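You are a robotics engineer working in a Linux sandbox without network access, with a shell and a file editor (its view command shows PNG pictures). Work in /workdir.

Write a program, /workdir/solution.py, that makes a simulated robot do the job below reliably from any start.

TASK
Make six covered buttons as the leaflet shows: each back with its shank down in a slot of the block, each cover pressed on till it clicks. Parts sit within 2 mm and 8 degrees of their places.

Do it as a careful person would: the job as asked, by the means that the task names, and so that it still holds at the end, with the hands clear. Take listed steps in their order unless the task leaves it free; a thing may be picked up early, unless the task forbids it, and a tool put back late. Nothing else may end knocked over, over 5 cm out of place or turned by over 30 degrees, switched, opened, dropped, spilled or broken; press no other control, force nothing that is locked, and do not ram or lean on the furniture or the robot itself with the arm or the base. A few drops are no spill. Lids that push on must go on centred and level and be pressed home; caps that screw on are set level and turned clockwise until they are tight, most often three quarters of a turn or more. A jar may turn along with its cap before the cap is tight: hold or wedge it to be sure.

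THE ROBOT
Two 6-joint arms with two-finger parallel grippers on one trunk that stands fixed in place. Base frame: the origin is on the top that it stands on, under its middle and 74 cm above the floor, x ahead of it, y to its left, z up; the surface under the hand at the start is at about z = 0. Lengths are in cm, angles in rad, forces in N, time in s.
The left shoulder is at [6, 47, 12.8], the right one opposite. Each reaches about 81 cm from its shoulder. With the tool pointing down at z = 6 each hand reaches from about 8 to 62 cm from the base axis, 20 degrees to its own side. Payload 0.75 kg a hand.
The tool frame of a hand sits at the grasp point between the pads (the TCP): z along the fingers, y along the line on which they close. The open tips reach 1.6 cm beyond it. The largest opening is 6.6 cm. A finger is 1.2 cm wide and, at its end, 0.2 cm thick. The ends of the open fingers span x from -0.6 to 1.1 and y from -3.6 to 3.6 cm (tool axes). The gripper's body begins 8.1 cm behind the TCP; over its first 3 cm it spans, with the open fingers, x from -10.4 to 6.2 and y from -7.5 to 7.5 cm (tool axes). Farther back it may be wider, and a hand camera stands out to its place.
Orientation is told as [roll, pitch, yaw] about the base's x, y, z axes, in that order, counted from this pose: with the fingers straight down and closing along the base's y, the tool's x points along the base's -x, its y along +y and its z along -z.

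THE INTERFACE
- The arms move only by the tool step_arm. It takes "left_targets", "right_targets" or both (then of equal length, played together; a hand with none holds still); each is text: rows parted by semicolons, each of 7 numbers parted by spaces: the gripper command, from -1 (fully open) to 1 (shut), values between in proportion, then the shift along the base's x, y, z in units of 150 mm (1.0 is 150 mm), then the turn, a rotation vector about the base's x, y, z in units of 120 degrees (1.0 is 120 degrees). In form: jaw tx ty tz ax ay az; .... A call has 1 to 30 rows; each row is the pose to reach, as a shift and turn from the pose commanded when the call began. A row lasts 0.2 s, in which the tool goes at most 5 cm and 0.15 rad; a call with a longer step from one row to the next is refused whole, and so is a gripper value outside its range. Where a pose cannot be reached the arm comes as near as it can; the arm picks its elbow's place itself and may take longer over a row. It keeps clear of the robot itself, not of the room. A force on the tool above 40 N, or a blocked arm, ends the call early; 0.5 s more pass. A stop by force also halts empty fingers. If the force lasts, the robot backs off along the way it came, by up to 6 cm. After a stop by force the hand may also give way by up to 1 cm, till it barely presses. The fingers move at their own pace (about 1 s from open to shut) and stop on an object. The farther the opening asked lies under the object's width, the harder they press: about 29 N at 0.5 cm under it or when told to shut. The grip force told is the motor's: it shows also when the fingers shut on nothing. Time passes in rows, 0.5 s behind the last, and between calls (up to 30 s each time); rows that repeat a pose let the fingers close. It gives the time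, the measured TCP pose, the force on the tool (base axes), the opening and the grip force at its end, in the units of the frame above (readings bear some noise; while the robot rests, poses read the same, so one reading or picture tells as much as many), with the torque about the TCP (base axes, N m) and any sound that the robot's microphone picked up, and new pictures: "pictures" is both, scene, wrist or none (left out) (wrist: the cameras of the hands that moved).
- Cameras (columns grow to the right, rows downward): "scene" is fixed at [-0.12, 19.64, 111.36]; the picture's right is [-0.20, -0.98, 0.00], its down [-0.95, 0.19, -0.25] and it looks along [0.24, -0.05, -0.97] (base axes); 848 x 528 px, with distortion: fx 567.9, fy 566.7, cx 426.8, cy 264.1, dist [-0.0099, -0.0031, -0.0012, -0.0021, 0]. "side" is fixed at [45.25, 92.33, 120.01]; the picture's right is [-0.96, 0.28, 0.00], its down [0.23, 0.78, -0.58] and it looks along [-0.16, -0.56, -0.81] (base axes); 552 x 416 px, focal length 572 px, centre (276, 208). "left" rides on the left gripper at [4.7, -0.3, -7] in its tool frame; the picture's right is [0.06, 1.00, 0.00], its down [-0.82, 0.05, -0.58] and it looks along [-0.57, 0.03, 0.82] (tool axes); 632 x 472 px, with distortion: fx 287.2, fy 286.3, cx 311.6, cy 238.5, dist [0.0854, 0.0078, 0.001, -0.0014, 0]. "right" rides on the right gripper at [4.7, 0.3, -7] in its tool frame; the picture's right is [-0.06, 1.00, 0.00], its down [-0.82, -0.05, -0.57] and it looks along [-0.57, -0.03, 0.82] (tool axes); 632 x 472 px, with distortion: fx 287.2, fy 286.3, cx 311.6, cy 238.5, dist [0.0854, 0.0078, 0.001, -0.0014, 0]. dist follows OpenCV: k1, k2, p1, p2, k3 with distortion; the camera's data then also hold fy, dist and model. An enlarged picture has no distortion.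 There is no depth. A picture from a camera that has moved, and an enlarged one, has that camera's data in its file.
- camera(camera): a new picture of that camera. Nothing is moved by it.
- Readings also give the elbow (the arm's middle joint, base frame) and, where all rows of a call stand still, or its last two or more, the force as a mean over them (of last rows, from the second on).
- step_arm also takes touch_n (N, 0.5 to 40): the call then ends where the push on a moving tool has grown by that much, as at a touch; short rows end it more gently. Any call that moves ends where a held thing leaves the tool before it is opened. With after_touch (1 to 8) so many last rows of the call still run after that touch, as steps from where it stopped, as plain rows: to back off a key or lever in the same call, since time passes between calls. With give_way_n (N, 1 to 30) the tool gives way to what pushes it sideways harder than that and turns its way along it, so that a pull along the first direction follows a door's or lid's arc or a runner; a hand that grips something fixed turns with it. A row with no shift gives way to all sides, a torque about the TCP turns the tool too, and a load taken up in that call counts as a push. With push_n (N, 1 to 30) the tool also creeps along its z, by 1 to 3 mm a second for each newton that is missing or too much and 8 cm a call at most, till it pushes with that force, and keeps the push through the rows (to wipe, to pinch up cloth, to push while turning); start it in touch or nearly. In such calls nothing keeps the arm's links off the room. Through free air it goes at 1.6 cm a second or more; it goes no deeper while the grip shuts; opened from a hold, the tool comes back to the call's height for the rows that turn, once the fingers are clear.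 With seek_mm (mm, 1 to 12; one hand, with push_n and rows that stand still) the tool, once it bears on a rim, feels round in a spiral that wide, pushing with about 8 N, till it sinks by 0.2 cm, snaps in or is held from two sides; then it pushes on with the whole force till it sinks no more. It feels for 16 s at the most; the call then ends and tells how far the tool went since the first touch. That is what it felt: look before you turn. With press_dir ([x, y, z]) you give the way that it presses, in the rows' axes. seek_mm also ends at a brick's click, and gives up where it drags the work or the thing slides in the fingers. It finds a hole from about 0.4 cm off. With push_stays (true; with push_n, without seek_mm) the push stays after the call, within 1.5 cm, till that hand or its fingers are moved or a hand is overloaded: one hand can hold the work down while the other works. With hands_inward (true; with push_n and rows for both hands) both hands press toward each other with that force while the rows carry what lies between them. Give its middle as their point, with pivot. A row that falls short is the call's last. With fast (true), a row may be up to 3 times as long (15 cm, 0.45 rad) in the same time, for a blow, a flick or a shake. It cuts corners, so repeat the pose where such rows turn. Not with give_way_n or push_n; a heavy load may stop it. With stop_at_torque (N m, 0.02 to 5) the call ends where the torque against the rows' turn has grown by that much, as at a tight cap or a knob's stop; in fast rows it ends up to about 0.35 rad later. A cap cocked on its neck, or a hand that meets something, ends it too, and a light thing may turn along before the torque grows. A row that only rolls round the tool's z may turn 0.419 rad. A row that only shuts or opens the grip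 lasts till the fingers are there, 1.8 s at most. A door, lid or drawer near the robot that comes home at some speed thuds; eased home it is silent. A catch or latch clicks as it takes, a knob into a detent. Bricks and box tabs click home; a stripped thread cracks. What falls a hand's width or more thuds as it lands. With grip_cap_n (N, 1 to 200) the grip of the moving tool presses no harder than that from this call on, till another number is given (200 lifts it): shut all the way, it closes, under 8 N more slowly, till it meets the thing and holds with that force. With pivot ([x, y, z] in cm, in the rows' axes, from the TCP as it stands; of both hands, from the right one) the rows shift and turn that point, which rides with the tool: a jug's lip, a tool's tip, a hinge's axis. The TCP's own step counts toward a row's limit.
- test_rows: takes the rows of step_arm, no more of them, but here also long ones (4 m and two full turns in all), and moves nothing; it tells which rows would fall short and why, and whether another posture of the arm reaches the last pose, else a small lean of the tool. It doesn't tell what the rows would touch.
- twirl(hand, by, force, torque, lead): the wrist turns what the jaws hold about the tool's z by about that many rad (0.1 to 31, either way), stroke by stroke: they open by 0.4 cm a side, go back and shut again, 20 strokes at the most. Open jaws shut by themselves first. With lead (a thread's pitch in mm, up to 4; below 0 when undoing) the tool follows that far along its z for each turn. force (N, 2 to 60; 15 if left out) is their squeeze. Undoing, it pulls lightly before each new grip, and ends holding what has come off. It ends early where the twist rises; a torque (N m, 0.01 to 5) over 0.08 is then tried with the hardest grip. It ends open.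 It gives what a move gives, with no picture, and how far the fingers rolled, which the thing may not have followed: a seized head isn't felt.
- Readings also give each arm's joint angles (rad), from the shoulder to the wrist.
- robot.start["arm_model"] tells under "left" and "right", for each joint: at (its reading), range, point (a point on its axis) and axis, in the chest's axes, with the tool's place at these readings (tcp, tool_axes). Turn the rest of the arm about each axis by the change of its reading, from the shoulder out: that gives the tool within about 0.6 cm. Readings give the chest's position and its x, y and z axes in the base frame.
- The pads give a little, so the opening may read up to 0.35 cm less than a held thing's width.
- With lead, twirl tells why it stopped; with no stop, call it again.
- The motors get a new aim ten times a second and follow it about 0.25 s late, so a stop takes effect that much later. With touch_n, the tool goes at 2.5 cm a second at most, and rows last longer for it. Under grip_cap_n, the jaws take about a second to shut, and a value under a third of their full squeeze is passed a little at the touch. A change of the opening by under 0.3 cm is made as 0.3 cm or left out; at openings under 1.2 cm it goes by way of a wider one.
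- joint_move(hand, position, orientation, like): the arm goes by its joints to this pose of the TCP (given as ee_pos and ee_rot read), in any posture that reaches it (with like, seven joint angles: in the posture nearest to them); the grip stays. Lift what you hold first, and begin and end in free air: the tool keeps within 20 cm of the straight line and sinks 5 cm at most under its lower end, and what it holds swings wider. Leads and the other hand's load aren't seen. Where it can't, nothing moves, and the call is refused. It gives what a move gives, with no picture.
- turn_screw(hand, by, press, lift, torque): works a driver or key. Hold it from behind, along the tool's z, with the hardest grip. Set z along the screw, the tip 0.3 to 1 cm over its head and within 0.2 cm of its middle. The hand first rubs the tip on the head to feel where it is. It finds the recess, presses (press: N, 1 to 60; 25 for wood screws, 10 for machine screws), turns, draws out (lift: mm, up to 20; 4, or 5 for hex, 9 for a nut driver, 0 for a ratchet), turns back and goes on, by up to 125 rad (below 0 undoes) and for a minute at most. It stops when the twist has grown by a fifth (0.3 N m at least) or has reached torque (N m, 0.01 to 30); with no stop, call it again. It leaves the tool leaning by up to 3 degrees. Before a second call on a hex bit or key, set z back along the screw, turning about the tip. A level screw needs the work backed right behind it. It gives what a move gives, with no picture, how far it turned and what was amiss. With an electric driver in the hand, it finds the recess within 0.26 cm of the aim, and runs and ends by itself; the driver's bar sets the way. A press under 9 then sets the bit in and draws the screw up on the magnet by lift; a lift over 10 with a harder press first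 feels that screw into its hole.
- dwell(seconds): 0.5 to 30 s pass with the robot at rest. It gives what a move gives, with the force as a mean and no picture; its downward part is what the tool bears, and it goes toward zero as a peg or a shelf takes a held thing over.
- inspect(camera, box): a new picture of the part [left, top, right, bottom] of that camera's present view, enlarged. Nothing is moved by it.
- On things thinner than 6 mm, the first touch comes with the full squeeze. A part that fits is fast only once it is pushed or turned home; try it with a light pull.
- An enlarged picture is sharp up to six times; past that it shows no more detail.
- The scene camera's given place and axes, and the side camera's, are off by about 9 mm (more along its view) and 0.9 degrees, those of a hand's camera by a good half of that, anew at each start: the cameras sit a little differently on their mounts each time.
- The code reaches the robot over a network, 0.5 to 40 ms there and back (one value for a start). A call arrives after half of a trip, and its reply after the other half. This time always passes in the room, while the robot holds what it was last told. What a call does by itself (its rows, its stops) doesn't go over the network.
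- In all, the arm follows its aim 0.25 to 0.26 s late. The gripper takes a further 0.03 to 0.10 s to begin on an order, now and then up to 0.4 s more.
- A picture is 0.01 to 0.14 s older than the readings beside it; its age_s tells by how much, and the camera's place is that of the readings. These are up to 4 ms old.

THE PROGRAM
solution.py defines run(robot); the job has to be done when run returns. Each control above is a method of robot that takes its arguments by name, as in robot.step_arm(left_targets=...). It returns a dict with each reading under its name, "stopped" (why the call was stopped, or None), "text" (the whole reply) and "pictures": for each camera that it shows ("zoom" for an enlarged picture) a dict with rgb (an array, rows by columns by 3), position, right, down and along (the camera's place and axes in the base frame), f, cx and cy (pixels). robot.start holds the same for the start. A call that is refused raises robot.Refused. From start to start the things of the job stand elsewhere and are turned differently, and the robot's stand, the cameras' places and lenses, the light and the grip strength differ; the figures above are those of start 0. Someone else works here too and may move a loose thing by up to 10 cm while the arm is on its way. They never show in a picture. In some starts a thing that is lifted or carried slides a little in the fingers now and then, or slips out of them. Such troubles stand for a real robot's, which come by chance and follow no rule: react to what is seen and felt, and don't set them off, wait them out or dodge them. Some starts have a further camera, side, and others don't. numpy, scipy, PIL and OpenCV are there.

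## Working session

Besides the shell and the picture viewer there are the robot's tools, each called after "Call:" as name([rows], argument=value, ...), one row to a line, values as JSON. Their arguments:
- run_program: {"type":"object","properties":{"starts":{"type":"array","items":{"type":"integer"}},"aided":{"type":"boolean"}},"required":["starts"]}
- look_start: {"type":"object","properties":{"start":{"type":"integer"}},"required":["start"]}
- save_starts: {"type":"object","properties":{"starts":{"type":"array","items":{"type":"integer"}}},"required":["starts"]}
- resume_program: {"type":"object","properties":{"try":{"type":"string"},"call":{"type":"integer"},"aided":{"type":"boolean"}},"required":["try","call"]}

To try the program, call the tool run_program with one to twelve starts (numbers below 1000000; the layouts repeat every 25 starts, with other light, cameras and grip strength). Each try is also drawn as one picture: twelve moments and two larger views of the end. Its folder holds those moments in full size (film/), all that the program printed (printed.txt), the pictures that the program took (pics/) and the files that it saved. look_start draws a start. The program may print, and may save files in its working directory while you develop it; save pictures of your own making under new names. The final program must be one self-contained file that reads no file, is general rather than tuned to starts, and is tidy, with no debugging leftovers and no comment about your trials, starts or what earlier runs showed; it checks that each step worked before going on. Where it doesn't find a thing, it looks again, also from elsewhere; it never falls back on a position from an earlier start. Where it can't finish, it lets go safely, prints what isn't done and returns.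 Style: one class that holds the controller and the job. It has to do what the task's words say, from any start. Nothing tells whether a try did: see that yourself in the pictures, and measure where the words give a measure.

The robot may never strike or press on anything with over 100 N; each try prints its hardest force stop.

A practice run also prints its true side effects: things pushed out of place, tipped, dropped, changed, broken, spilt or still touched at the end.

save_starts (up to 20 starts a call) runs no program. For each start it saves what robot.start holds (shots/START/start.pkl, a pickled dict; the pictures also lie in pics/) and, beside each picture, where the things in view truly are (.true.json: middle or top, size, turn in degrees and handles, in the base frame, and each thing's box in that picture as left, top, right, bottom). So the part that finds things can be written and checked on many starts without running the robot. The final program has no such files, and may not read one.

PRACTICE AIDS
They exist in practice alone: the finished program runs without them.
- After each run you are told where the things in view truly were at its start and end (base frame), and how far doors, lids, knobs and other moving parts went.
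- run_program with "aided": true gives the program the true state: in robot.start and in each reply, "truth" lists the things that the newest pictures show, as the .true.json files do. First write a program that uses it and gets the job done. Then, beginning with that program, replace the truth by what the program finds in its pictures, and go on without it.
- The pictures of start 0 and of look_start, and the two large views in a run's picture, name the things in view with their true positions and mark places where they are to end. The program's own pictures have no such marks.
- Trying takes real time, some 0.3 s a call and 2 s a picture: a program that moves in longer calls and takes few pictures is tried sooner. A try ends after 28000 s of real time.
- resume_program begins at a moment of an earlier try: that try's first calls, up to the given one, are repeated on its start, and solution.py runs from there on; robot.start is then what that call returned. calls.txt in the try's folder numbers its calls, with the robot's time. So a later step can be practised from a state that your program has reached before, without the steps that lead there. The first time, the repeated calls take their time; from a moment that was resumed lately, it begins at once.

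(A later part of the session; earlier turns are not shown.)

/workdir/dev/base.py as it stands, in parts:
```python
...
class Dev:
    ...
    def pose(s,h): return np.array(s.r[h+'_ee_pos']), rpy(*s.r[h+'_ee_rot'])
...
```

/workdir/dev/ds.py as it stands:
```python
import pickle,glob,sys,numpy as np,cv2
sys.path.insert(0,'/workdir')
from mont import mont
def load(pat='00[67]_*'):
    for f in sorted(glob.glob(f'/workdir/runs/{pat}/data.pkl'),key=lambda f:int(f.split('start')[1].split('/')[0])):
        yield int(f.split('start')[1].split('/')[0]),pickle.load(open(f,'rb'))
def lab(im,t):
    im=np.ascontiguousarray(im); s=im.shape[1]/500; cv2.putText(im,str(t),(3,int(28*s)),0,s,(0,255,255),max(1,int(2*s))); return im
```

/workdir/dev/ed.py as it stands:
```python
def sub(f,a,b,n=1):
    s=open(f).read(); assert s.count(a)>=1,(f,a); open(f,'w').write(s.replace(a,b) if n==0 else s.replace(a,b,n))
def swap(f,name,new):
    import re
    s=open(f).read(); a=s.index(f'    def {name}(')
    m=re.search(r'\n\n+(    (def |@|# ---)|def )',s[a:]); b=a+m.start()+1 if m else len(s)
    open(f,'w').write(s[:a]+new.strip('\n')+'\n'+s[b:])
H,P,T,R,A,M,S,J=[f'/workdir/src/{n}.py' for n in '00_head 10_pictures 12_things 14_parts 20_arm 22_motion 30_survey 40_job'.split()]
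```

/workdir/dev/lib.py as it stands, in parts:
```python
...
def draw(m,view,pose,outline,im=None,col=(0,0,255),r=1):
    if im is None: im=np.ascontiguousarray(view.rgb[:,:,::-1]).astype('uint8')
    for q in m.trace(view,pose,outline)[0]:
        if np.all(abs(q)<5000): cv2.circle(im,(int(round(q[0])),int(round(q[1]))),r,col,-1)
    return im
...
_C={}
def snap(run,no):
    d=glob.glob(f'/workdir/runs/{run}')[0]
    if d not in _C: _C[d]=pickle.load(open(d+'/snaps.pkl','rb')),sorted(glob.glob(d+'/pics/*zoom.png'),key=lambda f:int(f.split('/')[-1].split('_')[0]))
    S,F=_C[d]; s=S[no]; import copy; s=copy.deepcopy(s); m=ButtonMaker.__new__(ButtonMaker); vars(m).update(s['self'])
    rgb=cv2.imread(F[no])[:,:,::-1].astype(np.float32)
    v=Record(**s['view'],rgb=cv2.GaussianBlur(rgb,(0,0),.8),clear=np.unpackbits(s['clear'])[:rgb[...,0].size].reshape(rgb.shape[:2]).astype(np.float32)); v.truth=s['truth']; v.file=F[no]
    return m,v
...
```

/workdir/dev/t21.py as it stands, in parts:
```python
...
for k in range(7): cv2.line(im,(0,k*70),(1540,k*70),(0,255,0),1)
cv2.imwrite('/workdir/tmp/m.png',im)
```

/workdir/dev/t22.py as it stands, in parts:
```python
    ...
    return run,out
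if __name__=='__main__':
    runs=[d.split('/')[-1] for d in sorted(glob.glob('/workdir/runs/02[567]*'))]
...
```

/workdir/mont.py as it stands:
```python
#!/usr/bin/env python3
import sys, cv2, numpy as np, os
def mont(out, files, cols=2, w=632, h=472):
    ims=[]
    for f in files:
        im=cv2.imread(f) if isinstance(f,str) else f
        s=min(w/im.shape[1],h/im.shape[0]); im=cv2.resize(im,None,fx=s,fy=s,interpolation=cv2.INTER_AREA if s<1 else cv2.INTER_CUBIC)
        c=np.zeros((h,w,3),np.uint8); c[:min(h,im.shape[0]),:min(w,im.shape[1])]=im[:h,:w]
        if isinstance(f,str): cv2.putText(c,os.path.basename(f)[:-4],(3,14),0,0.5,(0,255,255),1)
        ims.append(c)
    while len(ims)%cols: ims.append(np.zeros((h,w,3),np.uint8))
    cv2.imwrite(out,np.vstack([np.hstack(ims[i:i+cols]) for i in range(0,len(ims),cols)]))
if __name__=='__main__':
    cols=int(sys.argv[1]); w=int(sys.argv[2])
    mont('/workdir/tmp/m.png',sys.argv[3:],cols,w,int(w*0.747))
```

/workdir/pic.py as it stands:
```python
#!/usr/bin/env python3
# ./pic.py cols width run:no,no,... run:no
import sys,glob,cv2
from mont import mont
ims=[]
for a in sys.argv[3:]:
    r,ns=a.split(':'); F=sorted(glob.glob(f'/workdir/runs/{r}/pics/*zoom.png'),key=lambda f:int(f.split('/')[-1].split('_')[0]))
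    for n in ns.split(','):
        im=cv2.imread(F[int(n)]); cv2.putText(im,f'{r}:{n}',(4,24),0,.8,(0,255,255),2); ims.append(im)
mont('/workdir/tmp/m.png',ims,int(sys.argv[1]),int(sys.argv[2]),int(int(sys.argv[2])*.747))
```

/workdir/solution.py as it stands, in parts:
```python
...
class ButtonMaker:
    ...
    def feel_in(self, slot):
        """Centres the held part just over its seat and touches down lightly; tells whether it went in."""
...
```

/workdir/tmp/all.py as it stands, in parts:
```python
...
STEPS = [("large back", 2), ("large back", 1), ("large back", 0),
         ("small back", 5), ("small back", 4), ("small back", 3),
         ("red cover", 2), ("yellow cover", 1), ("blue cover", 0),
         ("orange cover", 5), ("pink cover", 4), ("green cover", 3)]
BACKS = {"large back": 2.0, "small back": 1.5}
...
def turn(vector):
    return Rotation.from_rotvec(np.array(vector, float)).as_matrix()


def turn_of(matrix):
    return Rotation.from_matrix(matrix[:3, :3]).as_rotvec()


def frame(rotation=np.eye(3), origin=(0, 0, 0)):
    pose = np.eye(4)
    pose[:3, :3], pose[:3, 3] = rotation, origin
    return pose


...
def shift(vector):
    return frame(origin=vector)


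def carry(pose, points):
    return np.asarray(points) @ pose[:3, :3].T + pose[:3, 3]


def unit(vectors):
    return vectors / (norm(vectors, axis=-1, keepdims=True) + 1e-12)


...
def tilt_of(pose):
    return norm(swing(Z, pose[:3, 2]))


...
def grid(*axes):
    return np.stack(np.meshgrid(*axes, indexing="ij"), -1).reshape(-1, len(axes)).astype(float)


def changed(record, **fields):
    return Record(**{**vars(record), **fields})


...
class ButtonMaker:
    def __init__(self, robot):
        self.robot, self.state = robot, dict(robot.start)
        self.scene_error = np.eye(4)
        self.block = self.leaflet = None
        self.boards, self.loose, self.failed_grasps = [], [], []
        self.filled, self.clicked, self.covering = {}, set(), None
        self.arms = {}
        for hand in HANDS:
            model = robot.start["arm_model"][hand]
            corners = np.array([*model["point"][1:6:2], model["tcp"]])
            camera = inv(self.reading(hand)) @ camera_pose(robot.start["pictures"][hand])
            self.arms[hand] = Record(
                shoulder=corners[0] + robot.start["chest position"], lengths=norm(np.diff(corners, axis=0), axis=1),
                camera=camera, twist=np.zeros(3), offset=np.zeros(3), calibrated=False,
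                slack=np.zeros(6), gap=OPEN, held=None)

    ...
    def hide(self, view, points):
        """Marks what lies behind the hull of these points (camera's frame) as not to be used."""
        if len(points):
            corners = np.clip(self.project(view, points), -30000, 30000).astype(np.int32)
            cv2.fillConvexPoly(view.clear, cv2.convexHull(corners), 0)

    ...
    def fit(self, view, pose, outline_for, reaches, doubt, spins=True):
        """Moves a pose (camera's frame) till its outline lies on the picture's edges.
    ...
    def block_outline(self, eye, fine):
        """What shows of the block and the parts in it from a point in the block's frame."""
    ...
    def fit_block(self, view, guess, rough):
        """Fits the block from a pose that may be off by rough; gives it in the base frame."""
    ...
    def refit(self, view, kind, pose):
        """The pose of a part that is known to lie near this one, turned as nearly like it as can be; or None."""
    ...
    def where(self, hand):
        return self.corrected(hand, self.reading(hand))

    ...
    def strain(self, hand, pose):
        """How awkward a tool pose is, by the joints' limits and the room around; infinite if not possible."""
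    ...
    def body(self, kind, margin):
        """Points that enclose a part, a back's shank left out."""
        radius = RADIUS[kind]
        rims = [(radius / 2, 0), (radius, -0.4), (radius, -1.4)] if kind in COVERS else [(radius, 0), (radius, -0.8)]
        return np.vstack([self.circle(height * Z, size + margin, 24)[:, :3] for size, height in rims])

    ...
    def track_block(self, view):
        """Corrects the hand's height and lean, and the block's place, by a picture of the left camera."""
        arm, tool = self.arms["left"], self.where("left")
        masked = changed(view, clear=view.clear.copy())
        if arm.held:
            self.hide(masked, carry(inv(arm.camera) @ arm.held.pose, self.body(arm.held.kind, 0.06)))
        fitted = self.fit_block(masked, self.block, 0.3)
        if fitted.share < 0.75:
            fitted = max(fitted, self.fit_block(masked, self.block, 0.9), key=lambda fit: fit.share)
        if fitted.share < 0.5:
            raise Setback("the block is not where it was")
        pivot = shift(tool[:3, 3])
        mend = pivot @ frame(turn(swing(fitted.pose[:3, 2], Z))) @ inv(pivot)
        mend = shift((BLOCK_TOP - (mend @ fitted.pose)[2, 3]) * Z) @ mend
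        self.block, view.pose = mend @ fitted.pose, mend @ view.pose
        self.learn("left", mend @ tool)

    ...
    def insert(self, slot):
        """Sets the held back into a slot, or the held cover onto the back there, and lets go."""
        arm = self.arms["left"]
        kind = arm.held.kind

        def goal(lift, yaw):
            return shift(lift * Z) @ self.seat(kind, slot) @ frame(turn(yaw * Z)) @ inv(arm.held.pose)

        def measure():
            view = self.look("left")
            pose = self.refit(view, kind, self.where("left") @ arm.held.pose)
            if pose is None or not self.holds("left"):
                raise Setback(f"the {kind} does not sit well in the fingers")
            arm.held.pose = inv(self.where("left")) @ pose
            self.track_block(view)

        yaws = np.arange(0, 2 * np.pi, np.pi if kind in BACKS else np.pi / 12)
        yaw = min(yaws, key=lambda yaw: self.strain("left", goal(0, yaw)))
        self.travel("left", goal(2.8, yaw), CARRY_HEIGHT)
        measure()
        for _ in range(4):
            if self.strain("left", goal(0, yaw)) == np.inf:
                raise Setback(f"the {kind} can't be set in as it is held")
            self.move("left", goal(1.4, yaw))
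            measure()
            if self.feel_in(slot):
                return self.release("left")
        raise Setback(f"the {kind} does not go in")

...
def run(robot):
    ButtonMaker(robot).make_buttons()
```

```bash
cd /workdir && cat src/*.py > solution.py; grep -h "SETBACK\|track_block\|calibrate.*->\|find_fingers" runs/034_start467813/log.txt | cut -c1-210; grep -h "SETBACK" runs/034_start423408/log.txt | cut -c1-200
```

```text
7   find_fingers(pic2) -> [ 4.9  -0.04 -8.34]t35y87 
8  calibrate(left) ->  [ 0.    0.   -0.08] [ 3.61 -0.61 -5.53] [ 4.9  -0.04 -8.34]
11   find_fingers(pic4) -> [ 4.6   0.27 -7.24]t36y94 
12  calibrate(right) ->  [ 0.21 -0.1  -0.43] [-4.17  2.07  1.38] [ 4.6   0.27 -7.24]
34   track_block(pic16) ->  [28.64  9.43  2.  ]t0y0 [ 0.    0.   -0.16] [ 3.94 -0.82 -5.52] held large back[0.38 0.   0.87]t1y-180m0.00
36   track_block(pic17) ->  [28.59  9.41  2.  ]t0y0 [ 0.   0.  -0.2] [ 3.92 -0.79 -5.53] held large back[0.38 0.   0.87]t1y180m0.00
43   track_block(pic18) ->  [28.64  9.42  2.  ]t0y0 [ 0.    0.   -0.19] [ 3.99 -0.8  -5.53] held None
54   track_block(pic21) ->  [28.57  9.32  2.  ]t0y1 [ 0.    0.   -0.17] [ 3.44 -0.78 -5.52] held large back[ 0.3 -0.   0.7]t2y179m0.00
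56   track_block(pic22) ->  [28.59  9.31  2.  ]t0y1 [ 0.   0.  -0.2] [ 3.63 -0.79 -5.52] held large back[ 0.32 -0.    0.68]t1y179m0.00
67   track_block(pic23) ->  [28.57  9.29  2.  ]t0y0 [ 0.    0.   -0.19] [ 3.77 -0.92 -5.52] held None
78   track_block(pic26) ->  [28.7   9.23  2.  ]t0y1 [ 0.    0.   -0.14] [ 4.01 -1.12 -5.52] held large back[0.32 0.   0.92]t1y-1m0.00
80   track_block(pic27) ->  [28.77  9.24  2.  ]t0y1 [ 0.    0.   -0.17] [ 3.94 -1.05 -5.52] held large back[ 0.32 -0.    0.9 ]t1y-1m0.00
88   track_block(pic28) ->  [28.61  9.19  2.  ]t0y1 [ 0.    0.   -0.18] [ 3.91 -0.94 -5.52] held None
99   track_block(pic31) ->  [28.51  9.47  2.  ]t0y1 [ 0.    0.   -0.18] [ 3.74 -0.95 -5.52] held small back[0.19 0.   0.67]t2y179m0.00
101   track_block(pic32) ->  [28.53  9.45  2.  ]t0y1 [ 0.    0.   -0.23] [ 3.84 -0.97 -5.52] held small back[0.19 0.   0.67]t2y179m0.00
113   track_block(pic33) ->  [28.55  9.45  2.  ]t0y0 [ 0.    0.   -0.29] [ 4.04 -0.68 -5.53] held None
124   track_block(pic36) ->  [28.49  9.44  2.  ]t0y1 [ 0.    0.   -0.14] [ 3.31 -0.73 -5.53] held small back[0.27 0.01 0.82]t1y-180m0.00
126   track_block(pic37) ->  [28.53  9.48  2.  ]t0y1 [ 0.    0.   -0.13] [ 3.13 -0.65 -5.53] held small back[0.28 0.01 0.81]t1y180m0.00
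136   track_block(pic38) ->  [28.47  9.44  2.  ]t0y1 [ 0.    0.   -0.15] [ 3.6  -0.64 -5.53] held None
149   track_block(pic41) ->  [28.8  10.41  2.  ]t0y1 [0.   0.   0.52] [ 3.15  1.   -5.58] held small back[ 0.58 -0.01  0.86]t35y179m0.00
151   track_block(pic42) ->  [28.93 10.53  2.  ]t0y2 [0.   0.   0.43] [ 3.3   1.16 -5.58] held small back[ 0.58 -0.01  0.87]t35y179m0.00
160   track_block(pic43) ->  [28.75 10.38  2.  ]t0y1 [0.   0.   0.53] [ 3.93  0.8  -5.56] held None
162   track_block(pic44) ->  [28.64  9.43  2.  ]t0y1 [ 0.    0.   -0.11] [ 3.14 -0.49 -5.53] held None
175   track_block(pic47) ->  [28.58  9.52  2.  ]t0y0 [ 0.    0.   -0.12] [ 3.7   0.37 -5.55] held red cover[0.19 0.01 0.41]t9y-90m0.00
177   track_block(pic48) ->  [28.62  9.47  2.  ]t0y1 [ 0.    0.   -0.13] [ 3.76  0.34 -5.55] held red cover[0.19 0.01 0.41]t9y-90m0.00
185   track_block(pic49) ->  [28.63  9.4   2.  ]t0y0 [ 0.    0.   -0.13] [ 4.   -0.72 -5.52] held None
196   track_block(pic50) ->  [28.61  9.46  2.  ]t0y-0 [ 0.    0.   -0.22] [ 3.7  -0.02 -5.54] held None
208   track_block(pic53) ->  [28.52  9.26  2.  ]t0y1 [ 0.    0.   -0.18] [ 3.05 -0.51 -5.52] held yellow cover[ 0.2  -0.01  0.2 ]t1y0m0.00
210   track_block(pic54) ->  [28.53  9.3   2.  ]t0y1 [ 0.    0.   -0.14] [ 3.1  -0.44 -5.52] held yellow cover[ 0.2  -0.01  0.2 ]t1y0m0.00
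222   track_block(pic55) ->  [28.45  9.26  2.  ]t0y1 [ 0.    0.   -0.18] [ 3.11 -0.51 -5.52] held None
232   track_block(pic56) ->  [28.45  9.27  2.  ]t0y1 [ 0.    0.   -0.18] [ 3.13 -0.47 -5.52] held None
122    track_block(pic31) SETBACK the block is not where it was pic31 gaps 2.85 6.6
146   pick(left, small back[20.86  3.64  1.5 ]t0y121m0.88) SETBACK the small back is not where it was seen pic41 gaps 6.55 6.6
```

```bash
cd /workdir && grep -h "track_block\|calibrate.*->\|lay_down\|SETBACK\|survey.*->" runs/034_start423408/log.txt | cut -c1-190 | sed -n '1,2p;9,20p'; cat > dev/t23.py <<'E'
from lib import *
m,v=snap('034_start423408',31)
arm=m.arms['left']; pose=m.refit(v,arm.held.kind,m.where('left')@arm.held.pose); arm.held.pose=inv(m.where('left'))@pose
print(arm.held.pose[:3,3],np.degrees(tilt_of(arm.held.pose)))
mk=changed(v,clear=v.clear.copy()); m.hide(mk,carry(inv(arm.camera)@arm.held.pose,m.body(arm.held.kind,.06)))
import time
ims=[draw(m,mk,inv(v.pose)@m.block,m.block_outline(carry(inv(m.block),v.pose[:3,3]),True))]
for r in(.3,.9,1.5):
    t=time.time(); f=m.fit_block(mk,m.block,r); print(r,f.share,f.shown,(f.pose-m.block)[:3,3],np.degrees(turn_of(f.pose@inv(m.block))),time.time()-t)
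    if r>.3: ims.append(draw(m,mk,inv(v.pose)@f.pose,m.block_outline(carry(inv(f.pose),v.pose[:3,3]),True)))
for d in grid([-.7,.7],[-.7,.7],[-.5,.5]):
    f=m.fit_block(mk,shift(d)@m.block,.9); print(d,round(f.share,2),(f.pose-m.block)[:3,3],np.degrees(turn_of(f.pose@inv(m.block))))
cv2.imwrite('/workdir/tmp/m.png',np.hstack(ims)[:300])
E
cd dev; python t23.py
```

```text
8  calibrate(left) ->  [ 0.    0.   -0.39] [ 4.5  -1.94  1.  ] [ 4.53 -0.51 -7.1 ]
12  calibrate(right) ->  [ 0.27  0.44 -0.17] [-1.95  0.56  5.59] [ 4.98  0.09 -7.65]
87   track_block(pic23) ->  [33.73 14.44  2.  ]t0y1 [ 0.    0.   -0.48] [ 3.78 -2.56  1.03] held None
98   track_block(pic26) ->  [33.85 14.36  2.  ]t0y1 [ 0.    0.   -0.35] [ 4.38 -1.51  0.98] held large back[0.42 0.03 0.71]t1y180m0.00
100   track_block(pic27) ->  [33.9  14.31  2.  ]t0y1 [ 0.    0.   -0.34] [ 4.15 -1.46  0.98] held large back[0.43 0.03 0.7 ]t1y180m0.00
111   track_block(pic28) ->  [33.87 14.37  2.  ]t0y1 [ 0.    0.   -0.36] [ 4.52 -1.61  0.98] held None
122    track_block(pic31) SETBACK the block is not where it was pic31 gaps 2.85 6.6
123 lay_down(left) @205s
132 lay_down(left) -> small back[20.9   3.51  2.32]t0y120m1.00 
142 survey() ->  (orange cover[ 50.11 -21.2    1.4 ]t0y-0m0.98, blue cover[ 47.26 -12.21   1.4 ]t0y0m0.98, small back[37.78 48.92  2.3 ]t0y85m0.97, pink cover[ 38.   -10.11   2.2 ]t0y-0m0.96
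146   pick(left, small back[20.86  3.64  1.5 ]t0y121m0.88) SETBACK the small back is not where it was seen pic41 gaps 6.55 6.6
156 survey() ->  (blue cover[ 47.26 -12.2    1.4 ]t0y0m0.98, orange cover[ 50.11 -21.2    1.4 ]t0y-0m0.98, small back[37.78 48.92  2.3 ]t0y85m0.97, pink cover[ 38.   -10.11   2.2 ]t0y-0m0.96
172   track_block(pic52) ->  [33.76 14.72  2.  ]t0y1 [ 0.    0.   -0.61] [ 4.56 -0.75  0.95] held small back[0.34 0.04 0.56]t2y-180m0.00
174   track_block(pic53) ->  [33.7  14.69  2.  ]t0y1 [ 0.    0.   -0.61] [ 4.29 -0.83  0.95] held small back[0.35 0.04 0.55]t2y-180m0.00
[0.516 0.038 0.892] 154.7777328982444
0.3 0.07968298405086804 0.2507462686567164 [-0.015 -0.057  0.001] [0.224 0.854 0.185] 0.04448652267456055
0.9 0.20852327161206777 0.20746268656716418 [-0.     0.083  0.962] [-1.031 -7.795  3.419] 0.0962684154510498
1.5 0.9529116458269344 0.22835820895522388 [0.041 1.107 0.224] [ 2.679 -1.135  2.   ] 0.11533236503601074
[-0.7 -0.7 -0.5] 0.11 [-0.905 -1.    -0.704] [-4.767 -4.002 -1.024]
[-0.7 -0.7  0.5] 0.17 [-0.645 -1.444  0.213] [-1.208 -0.123  1.433]
[-0.7  0.7 -0.5] 0.19 [-1.141  0.637 -0.832] [5.21  2.304 0.974]
[-0.7  0.7  0.5] 0.95 [0.041 1.107 0.224] [ 2.671 -1.131  1.997]
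[ 0.7 -0.7 -0.5] 0.2 [ 0.285 -1.275  0.262] [ 1.788 -0.349  1.493]
[ 0.7 -0.7  0.5] 0.21 [ 0.644 -1.101  1.274] [1.209 1.132 0.8  ]
[ 0.7  0.7 -0.5] 0.94 [0.041 1.106 0.223] [ 2.677 -1.153  1.998]
[0.7 0.7 0.5] 0.95 [0.041 1.107 0.224] [ 2.675 -1.135  1.999]
```

View /workdir/tmp/m.png

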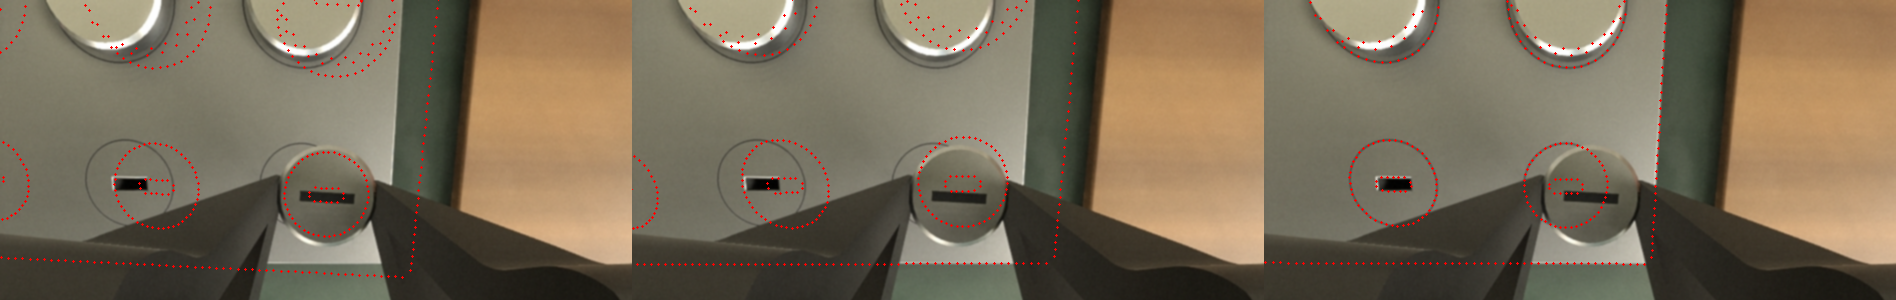

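```bash
cd /workdir/dev && cat > t24.py <<'E'
from lib import *
import lib,re,copy
from multiprocessing import Pool
cv2.setNumThreads(1)
STARTS=[((0,0,0),.3),((0,0,0),.9),((0,0,0),1.6)]+[(s,.9) for s in grid(*[(-.8,.8)]*3)]+[(s,1.2) for s in 1.7*np.vstack([np.eye(3)[:2],-np.eye(3)[:2]])]
def job(run):
    lib._C.clear(); rng=np.random.default_rng(int(run[9:])); out=[]
    nos=[int(x) for x in re.findall(r'track_block\(pic(\d+)\) ->',open(f'/workdir/runs/{run}/log.txt').read())]
    for no in rng.choice(nos,14,replace=False):
        m,v=snap(run,no); arm=m.arms['left']; mk=changed(v,clear=v.clear.copy())
        if arm.held:
            pose=m.refit(v,arm.held.kind,m.where('left')@arm.held.pose)
            if pose is None: continue
            m.hide(mk,carry(inv(v.pose)@pose,m.body(arm.held.kind,.06)))
        ref=max((m.fit_block(mk,m.block,r) for r in (.3,.9)),key=lambda f:f.share)
        tool=m.where('left')[:3,3]; spot=carry(inv(ref.pose),tool); spot[2]=0
        for size in (.6,1.2,1.8):
            g=shift(size*unit(rng.normal(size=3)*[1,1,.6]))@shift(tool)@frame(turn(rng.normal(0,.025,3)))@shift(-tool)@ref.pose
            rows=[]
            for s,r in STARTS:
                f=m.fit_block(mk,shift(s)@g,r); rows.append((f.share,norm(carry(f.pose,spot)-carry(ref.pose,spot))))
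                if f.share>.75: break
            out.append((run,no,size,ref.share,rows))
    return out
if __name__=='__main__':
    runs=[d.split('/')[-1] for d in sorted(glob.glob('/workdir/runs/02[57]*')+glob.glob('/workdir/runs/034*'))]
    R=sum(Pool(2).map(job,runs,1),[]); pickle.dump(R,open('../tmp/track.pkl','wb'))
    print('ref share pct',np.percentile([r[3] for r in R],[0,1,5,25,50]))
    for size in (.6,1.2,1.8):
        for n in (2,3,11,15):
            B=np.array([max(r[4][:n]) for r in R if r[2]==size])
            print(size,n,'lost',(B[:,0]<.5).sum(),'wrong',((B[:,0]>=.5)&(B[:,1]>.1)).sum(),'of',len(B),B[(B[:,0]>=.5)&(B[:,1]>.1)].round(2).tolist()[:6] if n>3 else '')
E
time python t24.py
```

```text
ref share pct [0.724 0.737 0.782 0.835 0.867]
0.6 2 lost 73 wrong 8 of 364 
0.6 3 lost 29 wrong 7 of 364 
0.6 11 lost 7 wrong 4 of 364 [[0.52, 0.54], [0.71, 0.64], [0.61, 0.39], [0.81, 0.11]]
0.6 15 lost 5 wrong 4 of 364 [[0.52, 0.54], [0.71, 0.64], [0.61, 0.39], [0.81, 0.11]]
1.2 2 lost 310 wrong 5 of 364 
1.2 3 lost 186 wrong 15 of 364 
1.2 11 lost 31 wrong 8 of 364 [[0.53, 0.12], [0.55, 0.45], [0.55, 0.34], [0.52, 1.58], [0.62, 0.18], [0.54, 0.38]]
1.2 15 lost 8 wrong 5 of 364 [[0.53, 0.12], [0.56, 0.56], [0.55, 0.45], [0.54, 0.38], [0.6, 0.26]]
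1.8 2 lost 358 wrong 4 of 364 
1.8 3 lost 329 wrong 1 of 364 
1.8 11 lost 152 wrong 16 of 364 [[0.7, 0.11], [0.54, 0.66], [0.65, 0.16], [0.53, 0.69], [0.5, 0.73], [0.52, 0.47]]
1.8 15 lost 47 wrong 10 of 364 [[0.7, 0.11], [0.52, 0.47], [0.59, 0.58], [0.57, 1.87], [0.52, 1.47], [0.51, 1.48]]
real	7m59.806s
user	14m12.422s
sys	0m0.839s
```

```bash
cd /workdir/dev && sed -e 's/^STARTS=.*/STARTS=[((0,0,0),.3)]+[(s,.9) for s in sorted(grid(*[(-1,0,1)]*3)*[1.1,1.1,.7],key=norm)]/' -e 's/for n in (2,3,11,15)/for n in (2,28)/' -e 's/rng.choice(nos,14/rng.choice(nos,12/' t24.py > t25.py && time python t25.py
```

```text
Still running in the background as job /tmp/bash_jobs.1000/eb9198bc75f9 (pid 10809).
```

```bash
cat /tmp/bash_jobs.1000/eb9198bc75f9/stdout; cd /workdir; python - <<'E'
import pickle,numpy as np
R=pickle.load(open('tmp/track.pkl','rb'))
A=np.array([x for r in R for x in r[4]])
print('best wrong shares',A[A[:,1]>.12][np.argsort(-A[A[:,1]>.12][:,0])[:12]].round(2).tolist())
E
```

```text
ref share pct [0.707 0.746 0.776 0.832 0.865]
0.6 2 lost 67 wrong 8 of 312 
0.6 28 lost 5 wrong 1 of 312 [[0.86, 0.1]]
1.2 2 lost 262 wrong 10 of 312 
1.2 28 lost 4 wrong 4 of 312 [[0.89, 0.16], [0.55, 0.69], [0.55, 0.31], [0.82, 0.1]]
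1.8 2 lost 305 wrong 4 of 312 
1.8 28 lost 36 wrong 18 of 312 [[0.53, 0.12], [0.55, 1.67], [0.68, 0.23], [0.58, 0.22], [0.51, 0.27], [0.59, 0.11]]
best wrong shares [[0.89, 0.16], [0.73, 0.13], [0.7, 0.26], [0.69, 0.27], [0.69, 0.29], [0.68, 0.16], [0.68, 0.23], [0.66, 0.15], [0.66, 0.15], [0.64, 0.21], [0.64, 0.24], [0.63, 0.37]]
```

```bash
cd /workdir/dev && python - <<'E'
from ed import *
sub(S,"""        if fitted.share < 0.75:
            fitted = max(fitted, self.fit_block(masked, self.block, 0.9), key=lambda fit: fit.share)
""","""        for step in sorted(grid(*[(-1, 0, 1)] * 3) * [1.1, 1.1, 0.7], key=norm):
            if fitted.share > 0.75:
                break
            fitted = max(fitted, self.fit_block(masked, shift(step) @ self.block, 0.9), key=lambda fit: fit.share)
""")
sub(H,"self.boards, self.loose, self.failed_grasps = [], [], []","self.boards, self.loose, self.failed_grasps, self.insertions = [], [], [], []")
sub(J,"""        yaws = np.arange(0, 2 * np.pi, np.pi if kind in BACKS else np.pi / 12)
        yaw = min(yaws, key=lambda yaw: self.strain("left", goal(0, yaw)))
""","""        strains = {yaw: self.strain("left", goal(0, yaw))
                   for yaw in np.arange(0, 2 * np.pi, np.pi if kind in BACKS else np.pi / 12)}
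        easy = [yaw for yaw in sorted(strains, key=strains.get) if strains[yaw] <= min(strains.values()) + 0.3]
        # Each further attempt at a step is made with the hand turned another way.
        yaw = easy[int(0.62 * self.insertions.count((kind, slot)) % 1 * len(easy))]
        self.insertions.append((kind, slot))
""")
E
cd .. && cat src/*.py > tmp/all.py && awk 'length>120' tmp/all.py; cat src/*.py dev/wrap.py > solution.py && cat >> solution.py <<'E'
_init=ButtonMaker.__init__
def init(self,robot):
    _init(self,robot)
    k=int(abs(robot.start['left_ee_pos'][0])*100)
    self.insertions=[s for i,s in enumerate(STEPS) for _ in range(1 if s[0] in BACKS else 1+(i+k)%3)]
ButtonMaker.__init__=init
E
```

```text
(no output)
```

Call:
run_program(starts=[467813,423408,505,521], aided=true)

```text
start 467813: the program ran to its end; ended at 958 s after 512 calls; force stops 0; side effects: none; picture: runs/035_start467813/film.png
truly, at the start (base frame, cm): large button back middle [43.5, 38.7, 0.8], turned -49.0 degrees; large button back middle [32.7, 34.0, 1.6], turned 0.0 degrees; large button back middle [13.3, 18.6, 0.8], turned 164.0 degrees; small button back middle [32.7, 41.2, 1.6], turned 0.0 degrees; small button back middle [14.6, 26.0, 0.8], turned 30.0 degrees; small button back middle [24.9, 43.8, 1.5], turned -152.0 degrees; blue button cover middle [54.3, -23.8, 0.7], turned -29.0 degrees; yellow button cover middle [19.5, -8.2, 1.2], turned -170.0 degrees; red button cover middle [11.7, -11.8, 0.7], turned 63.0 degrees; green button cover middle [24.7, -23.2, 1.5], turned -90.0 degrees; pink button cover middle [32.7, -16.0, 1.5], turned -90.0 degrees; orange button cover middle [35.1, -6.9, 1.5], turned 125.0 degrees; back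 board middle [28.7, 34.0, 0.8], turned -90.0 degrees; cover board middle [28.7, -16.0, 0.4], turned -90.0 degrees; button block middle [28.7, 9.0, 1.0], turned -90.0 degrees; button leaflet middle [50.6, 7.9, 13.3], turned -91.0 degrees
truly, at the end (base frame, cm): large button back middle [31.8, 15.8, 2.0], turned 90.0 degrees; large button back middle [31.8, 9.0, 2.0], turned -90.0 degrees; large button back middle [31.8, 2.3, 2.0], turned 90.0 degrees; small button back middle [25.2, 9.0, 2.0], turned -90.0 degrees; small button back middle [25.2, 2.2, 2.0], turned -90.0 degrees; small button back middle [25.2, 15.9, 2.0], turned 90.0 degrees; blue button cover middle [31.8, 15.8, 2.8], turned 62.0 degrees; yellow button cover middle [31.8, 9.0, 2.8], turned 175.0 degrees; red button cover middle [31.8, 2.3, 2.8], turned -27.0 degrees; green button cover middle [25.2, 15.9, 2.8], turned -165.0 degrees; pink button cover middle [25.2, 9.0, 2.8], turned -90.0 degrees; orange button cover middle [25.2, 2.2, 2.8], turned -176.0 degrees; orange neckerchief middle [31.4, -52.3, 2.0], its own corners [[29.8, -65.5, 0.1], [35.9, -52.4, 0.1], [37.8, -38.0, 0.1], [19.0, -50.4, 0.1]], 24% lying open; back board middle [28.7, 34.0, 0.8], turned -90.0 degrees; yellow t-shirt middle [27.5, 73.0, 2.2], its own corners (two of the hem, then the upper outer ends) [[32.5, 75.4, 0.3], [27.1, 72.4, 0.2], [24.2, 79.2, 0.1], [31.9, 61.5, 0.1]], the middle of its top edge [23.0, 69.5, 0.2], 22% lying open; cover board middle [28.7, -16.0, 0.4], turned -90.0 degrees
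Setback: the fingers do not get down beside the orange cover.
All six buttons are made.
841 s real, 104 pictures

start 423408: the program ran to its end; ended at 978 s after 536 calls; force stops 0; side effects: none; picture: runs/035_start423408/film.png
truly, at the start (base frame, cm): large button back middle [17.9, 21.5, 0.8], turned 152.0 degrees; large button back middle [37.3, 41.1, 1.6], turned -6.0 degrees; large button back middle [25.6, 33.6, 1.6], turned 27.0 degrees; small button back middle [38.0, 48.3, 1.6], turned -6.0 degrees; small button back middle [52.0, 43.2, 0.8], turned 14.0 degrees; small button back middle [39.2, 32.2, 1.5], turned 101.0 degrees; blue button cover middle [47.0, -13.2, 0.7], turned -6.0 degrees; yellow button cover middle [21.4, -7.1, 0.7], turned -24.0 degrees; red button cover middle [20.6, 10.6, 0.7], turned 4.0 degrees; green button cover middle [29.7, -18.2, 1.5], turned -90.0 degrees; pink button cover middle [37.7, -11.0, 1.5], turned -90.0 degrees; orange button cover middle [49.7, -22.2, 0.7], turned 45.0 degrees; cover board middle [33.7, -11.0, 0.4], turned -90.0 degrees; button block middle [33.7, 14.0, 1.0], turned -90.0 degrees; button leaflet middle [54.5, 14.5, 13.3], turned -90.0 degrees; back board middle [33.3, 41.5, 0.8], turned -96.0 degrees
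truly, at the end (base frame, cm): large button back middle [36.8, 7.2, 2.0], turned 89.0 degrees; large button back middle [36.8, 20.8, 2.0], turned -90.0 degrees; large button back middle [36.8, 14.0, 2.0], turned 90.0 degrees; small button back middle [30.2, 14.0, 2.0], turned 90.0 degrees; small button back middle [30.2, 7.2, 2.0], turned 90.0 degrees; small button back middle [30.2, 20.8, 2.0], turned 90.0 degrees; blue button cover middle [36.8, 20.8, 2.8], turned -81.0 degrees; yellow button cover middle [36.8, 14.0, 2.8], turned 113.0 degrees; red button cover middle [36.8, 7.2, 2.8], turned 96.0 degrees; green button cover middle [30.2, 20.8, 2.8], turned -136.0 degrees; pink button cover middle [30.2, 14.0, 2.8], turned 180.0 degrees; orange button cover middle [30.2, 7.2, 2.8], turned 135.0 degrees; orange neckerchief middle [36.4, -47.4, 2.0], its own corners [[34.7, -60.5, 0.1], [40.9, -47.5, 0.1], [42.8, -33.0, 0.1], [24.0, -45.4, 0.1]], 24% lying open; back board middle [33.3, 41.5, 0.8], turned -96.0 degrees; yellow t-shirt middle [32.5, 78.0, 2.2], its own corners (two of the hem, then the upper outer ends) [[37.5, 80.3, 0.3], [32.1, 77.4, 0.2], [29.3, 84.2, 0.1], [36.9, 66.5, 0.1]], the middle of its top edge [28.0, 74.5, 0.2], 22% lying open; button block middle [33.7, 14.0, 1.0], turned -90.0 degrees
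Setback: the fingers did not close on the small back.
All six buttons are made.
871 s real, 106 pictures

start 505: the program ran to its end; ended at 886 s after 491 calls; force stops 0; side effects: none; picture: runs/035_start505/film.png
truly, at the start (base frame, cm): large button back middle [25.2, 56.2, 0.8], turned 151.0 degrees; large button back middle [37.7, 44.0, 1.6], turned 0.0 degrees; large button back middle [17.7, 28.6, 0.8], turned -117.0 degrees; small button back middle [37.7, 51.2, 1.6], turned 0.0 degrees; small button back middle [27.7, 33.7, 1.6], turned -102.0 degrees; small button back middle [47.9, 52.2, 0.8], turned 57.0 degrees; blue button cover middle [20.2, 2.6, 0.7], turned -63.0 degrees; yellow button cover middle [19.4, -14.4, 0.7], turned -132.0 degrees; red button cover middle [46.7, -8.9, 0.7], turned 98.0 degrees; green button cover middle [29.7, -13.2, 1.5], turned -90.0 degrees; pink button cover middle [37.7, -6.0, 1.5], turned -90.0 degrees; orange button cover middle [48.2, -16.8, 0.7], turned 22.0 degrees; orange neckerchief middle [36.4, -42.4, 2.0], its own corners [[34.7, -55.5, 0.1], [40.9, -42.5, 0.1], [42.8, -28.0, 0.1], [24.0, -40.4, 0.1]], 24% lying open; back board middle [33.7, 44.0, 0.8], turned -90.0 degrees; button block middle [33.7, 19.0, 1.0], turned -90.0 degrees; button leaflet middle [58.3, 21.7, 13.3], turned -94.0 degrees
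truly, at the end (base frame, cm): large button back middle [36.8, 25.8, 2.0], turned -90.0 degrees; large button back middle [36.8, 19.0, 2.0], turned -91.0 degrees; large button back middle [36.8, 12.1, 2.0], turned 90.0 degrees; small button back middle [30.2, 19.0, 2.0], turned 90.0 degrees; small button back middle [30.2, 12.2, 2.0], turned -90.0 degrees; small button back middle [30.2, 25.8, 2.0], turned -90.0 degrees; blue button cover middle [36.8, 25.8, 2.8], turned -123.0 degrees; yellow button cover middle [36.8, 19.0, 2.8], turned 122.0 degrees; red button cover middle [36.8, 12.1, 2.8], turned 144.0 degrees; green button cover middle [30.2, 25.8, 2.8], turned 46.0 degrees; pink button cover middle [30.2, 19.0, 2.8], turned 60.0 degrees; orange button cover middle [30.2, 12.2, 2.8], turned 112.0 degrees; back board middle [33.7, 44.0, 0.8], turned -90.0 degrees; orange neckerchief middle [36.4, -42.4, 2.0], its own corners [[34.7, -55.5, 0.1], [40.9, -42.5, 0.1], [42.8, -28.0, 0.1], [24.0, -40.4, 0.1]], 24% lying open; button block middle [33.7, 19.0, 1.0], turned -90.0 degrees; button leaflet middle [58.3, 21.7, 13.3], turned -94.0 degrees
All six buttons are made.
794 s real, 94 pictures

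start 521: the program ran to its end; ended at 916 s after 483 calls; force stops 0; side effects: none; picture: runs/035_start521/film.png
truly, at the start (base frame, cm): large button back middle [11.2, 32.7, 0.8], turned -97.0 degrees; large button back middle [37.7, 39.0, 1.6], turned 0.0 degrees; large button back middle [20.6, 22.1, 0.8], turned -56.0 degrees; small button back middle [37.7, 46.2, 1.6], turned 0.0 degrees; small button back middle [18.4, 7.0, 0.8], turned -59.0 degrees; small button back middle [22.9, 36.7, 0.8], turned 48.0 degrees; blue button cover middle [52.5, -31.0, 0.7], turned -93.0 degrees; yellow button cover middle [35.4, -3.0, 1.5], turned -18.0 degrees; red button cover middle [40.6, -17.2, 1.5], turned -31.0 degrees; green button cover middle [29.7, -18.2, 1.5], turned -90.0 degrees; pink button cover middle [37.7, -11.0, 1.5], turned -90.0 degrees; orange button cover middle [13.0, -7.6, 0.7], turned -148.0 degrees; cover board middle [33.7, -11.0, 0.4], turned -90.0 degrees; button block middle [33.7, 14.0, 1.0], turned -90.0 degrees; button leaflet middle [56.9, 11.4, 13.3], turned -80.0 degrees; back board middle [33.7, 39.0, 0.8], turned -90.0 degrees
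truly, at the end (base frame, cm): large button back middle [36.8, 20.8, 2.0], turned 90.0 degrees; large button back middle [36.8, 14.0, 2.0], turned -90.0 degrees; large button back middle [36.8, 7.2, 2.0], turned -91.0 degrees; small button back middle [30.2, 20.9, 2.0], turned -90.0 degrees; small button back middle [30.2, 7.3, 2.0], turned -90.0 degrees; small button back middle [30.2, 14.0, 2.0], turned -91.0 degrees; blue button cover middle [36.8, 20.8, 2.8], turned 71.0 degrees; yellow button cover middle [36.8, 14.0, 2.8], turned 131.0 degrees; red button cover middle [36.8, 7.2, 2.8], turned 103.0 degrees; green button cover middle [30.2, 20.9, 2.8], turned -135.0 degrees; pink button cover middle [30.2, 14.0, 2.8], turned 178.0 degrees; orange button cover middle [30.2, 7.3, 2.8], turned -118.0 degrees; orange neckerchief middle [36.4, -47.4, 2.0], its own corners [[34.7, -60.5, 0.1], [40.9, -47.5, 0.1], [42.8, -33.0, 0.1], [24.0, -45.4, 0.1]], 24% lying open; back board middle [33.7, 39.0, 0.8], turned -90.0 degrees; yellow t-shirt middle [32.5, 78.0, 2.2], its own corners (two of the hem, then the upper outer ends) [[37.5, 80.3, 0.3], [32.1, 77.4, 0.2], [29.3, 84.2, 0.1], [36.9, 66.5, 0.1]], the middle of its top edge [28.0, 74.5, 0.2], 22% lying open; button block middle [33.7, 14.0, 1.0], turned -90.0 degrees
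All six buttons are made.
829 s real, 96 pictures
```

```bash
cd /workdir && cat src/*.py > solution.py; grep "SETBACK" runs/035_*/log.txt | cut -c1-200; for d in runs/035_*; do echo $d $(grep -c "feel_in.*False" $d/log.txt) $(grep "set_gap(left" $d/log.txt | sed 's/.*room //' | sort -n | head -3 | tr '\n' ' '); done
```

```text
runs/035_start423408/log.txt:123   pick(left, small back[39.51 32.93  2.3 ]t0y10m0.92) SETBACK the fingers did not close on the small back pic30 gaps 4.28 6.6
runs/035_start467813/log.txt:334   pick(left, orange cover[34.9  -6.39  2.2 ]t0y0m0.98) SETBACK the fingers do not get down beside the orange cover pic65 gaps 4.9 5.71
runs/035_start423408 0 1.9 2.1 2.1
runs/035_start467813 0 3.0 3.5 4.0
runs/035_start505 0 2.6 7.3 7.4
runs/035_start521 0 3.4 3.5 4.0
```

```bash
cd /workdir && grep -B12 "SETBACK" runs/035_start423408/log.txt | grep -v glance | sed 's/, (0, -0.15.*0.60))/)/' | cut -c1-150; echo; grep -B9 "SETBACK" runs/035_start467813/log.txt | grep -v glance | sed 's/, (0, -0.15.*0.60))/)/'| cut -c1-150; grep -A30 "SETBACK" runs/035_start467813/log.txt | grep "set_gap\|nudge" | head -4 | cut -c1-150;  ./pic.py 3 520 035_start423408:29,30 035_start467813:65
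```

```text
113  check_slot(large back, 0) -> -0.03 TRUE [36.8, 20.8, 2.0] 0
113 do_step(small back, 5) @220s
113  plan_grasp(left, small back[39.51 32.93  2.3 ]t0y10m0.92) -> (2.51, [39.65 32.63  3.1 ]t0y-65) 
113  plan_grasp(right, small back[39.51 32.93  2.3 ]t0y10m0.92) -> (inf, None) 
113  pick(left, small back[39.51 32.93  2.3 ]t0y10m0.92) @221s
113   plan_grasp(left, small back[39.51 32.93  2.3 ]t0y10m0.92) -> (2.51, [39.65 32.63  3.1 ]t0y-65) 
115   plan_grasp(left, small back[39.53 32.32  2.15]t31y12m0.96) -> (11.42, [39.4  31.99  3.03]t1y-65) 
117   refit(pic30, small back, [39.53 32.32  2.15]t31y12) -> [39.62 32.35  2.11]t31y12 
120   nudge(left, [-0.03 -0.01 -0.16]) ->  [39.46 32.05  2.99]t1y-65
121   set_gap(left, 0) ->  1.68 [39.62 31.97  3.3 ]t2y-65 room 2.1
122   set_gap(left, 4.30) ->  4.28 [39.58 31.97  3.3 ]t2y-65 room 2.1
123   pick(left, small back[39.51 32.93  2.3 ]t0y10m0.92) SETBACK the fingers did not close on the small back pic30 gaps 4.28 6.6

326 do_step(orange cover, 5) @507s
326  plan_grasp(left, orange cover[34.9  -6.39  2.2 ]t0y0m0.98) -> (0.61, [34.99 -6.49  2.76]t9y-45) 
326  plan_grasp(right, orange cover[34.9  -6.39  2.2 ]t0y0m0.98) -> (0.03, [35.13 -6.16  2.65]t0y45) 
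326  pick(left, orange cover[34.9  -6.39  2.2 ]t0y0m0.98) @507s
326   plan_grasp(left, orange cover[34.9  -6.39  2.2 ]t0y0m0.98) -> (0.61, [34.99 -6.49  2.76]t9y-45) 
327     ! {'left hand out of reach, approached as far as the arm can': 'row 29 (row 29: the arm is stretched; short by 0.3 cm and 0.035 rad)'}
329   plan_grasp(left, orange cover[35.17 -6.42  2.19]t1y0m0.95) -> (1.06, [35.24 -6.53  2.75]t9y-60) 
331   refit(pic65, orange cover, [35.17 -6.42  2.19]t1y0) -> [35.2  -6.43  2.23]t1y0 
334   pick(left, orange cover[34.9  -6.39  2.2 ]t0y0m0.98) SETBACK the fingers do not get down beside the orange cover pic65 gaps 4.9 5.71
353   nudge(left, [-0.13  0.1  -0.11]) ->  [34.92 -6.12  2.77]t8y134
354   nudge(left, [-0.13  0.1  -0.11]) ->  [34.82 -5.97  2.7 ]t7y134
355   set_gap(left, 0) ->  3.26 [34.67 -5.86  2.72]t7y135 room 3.0
361    nudge(left, (-0.05, -0.11, -0.70)) ->  [24.42  2.78  4.95]t7y-165
```

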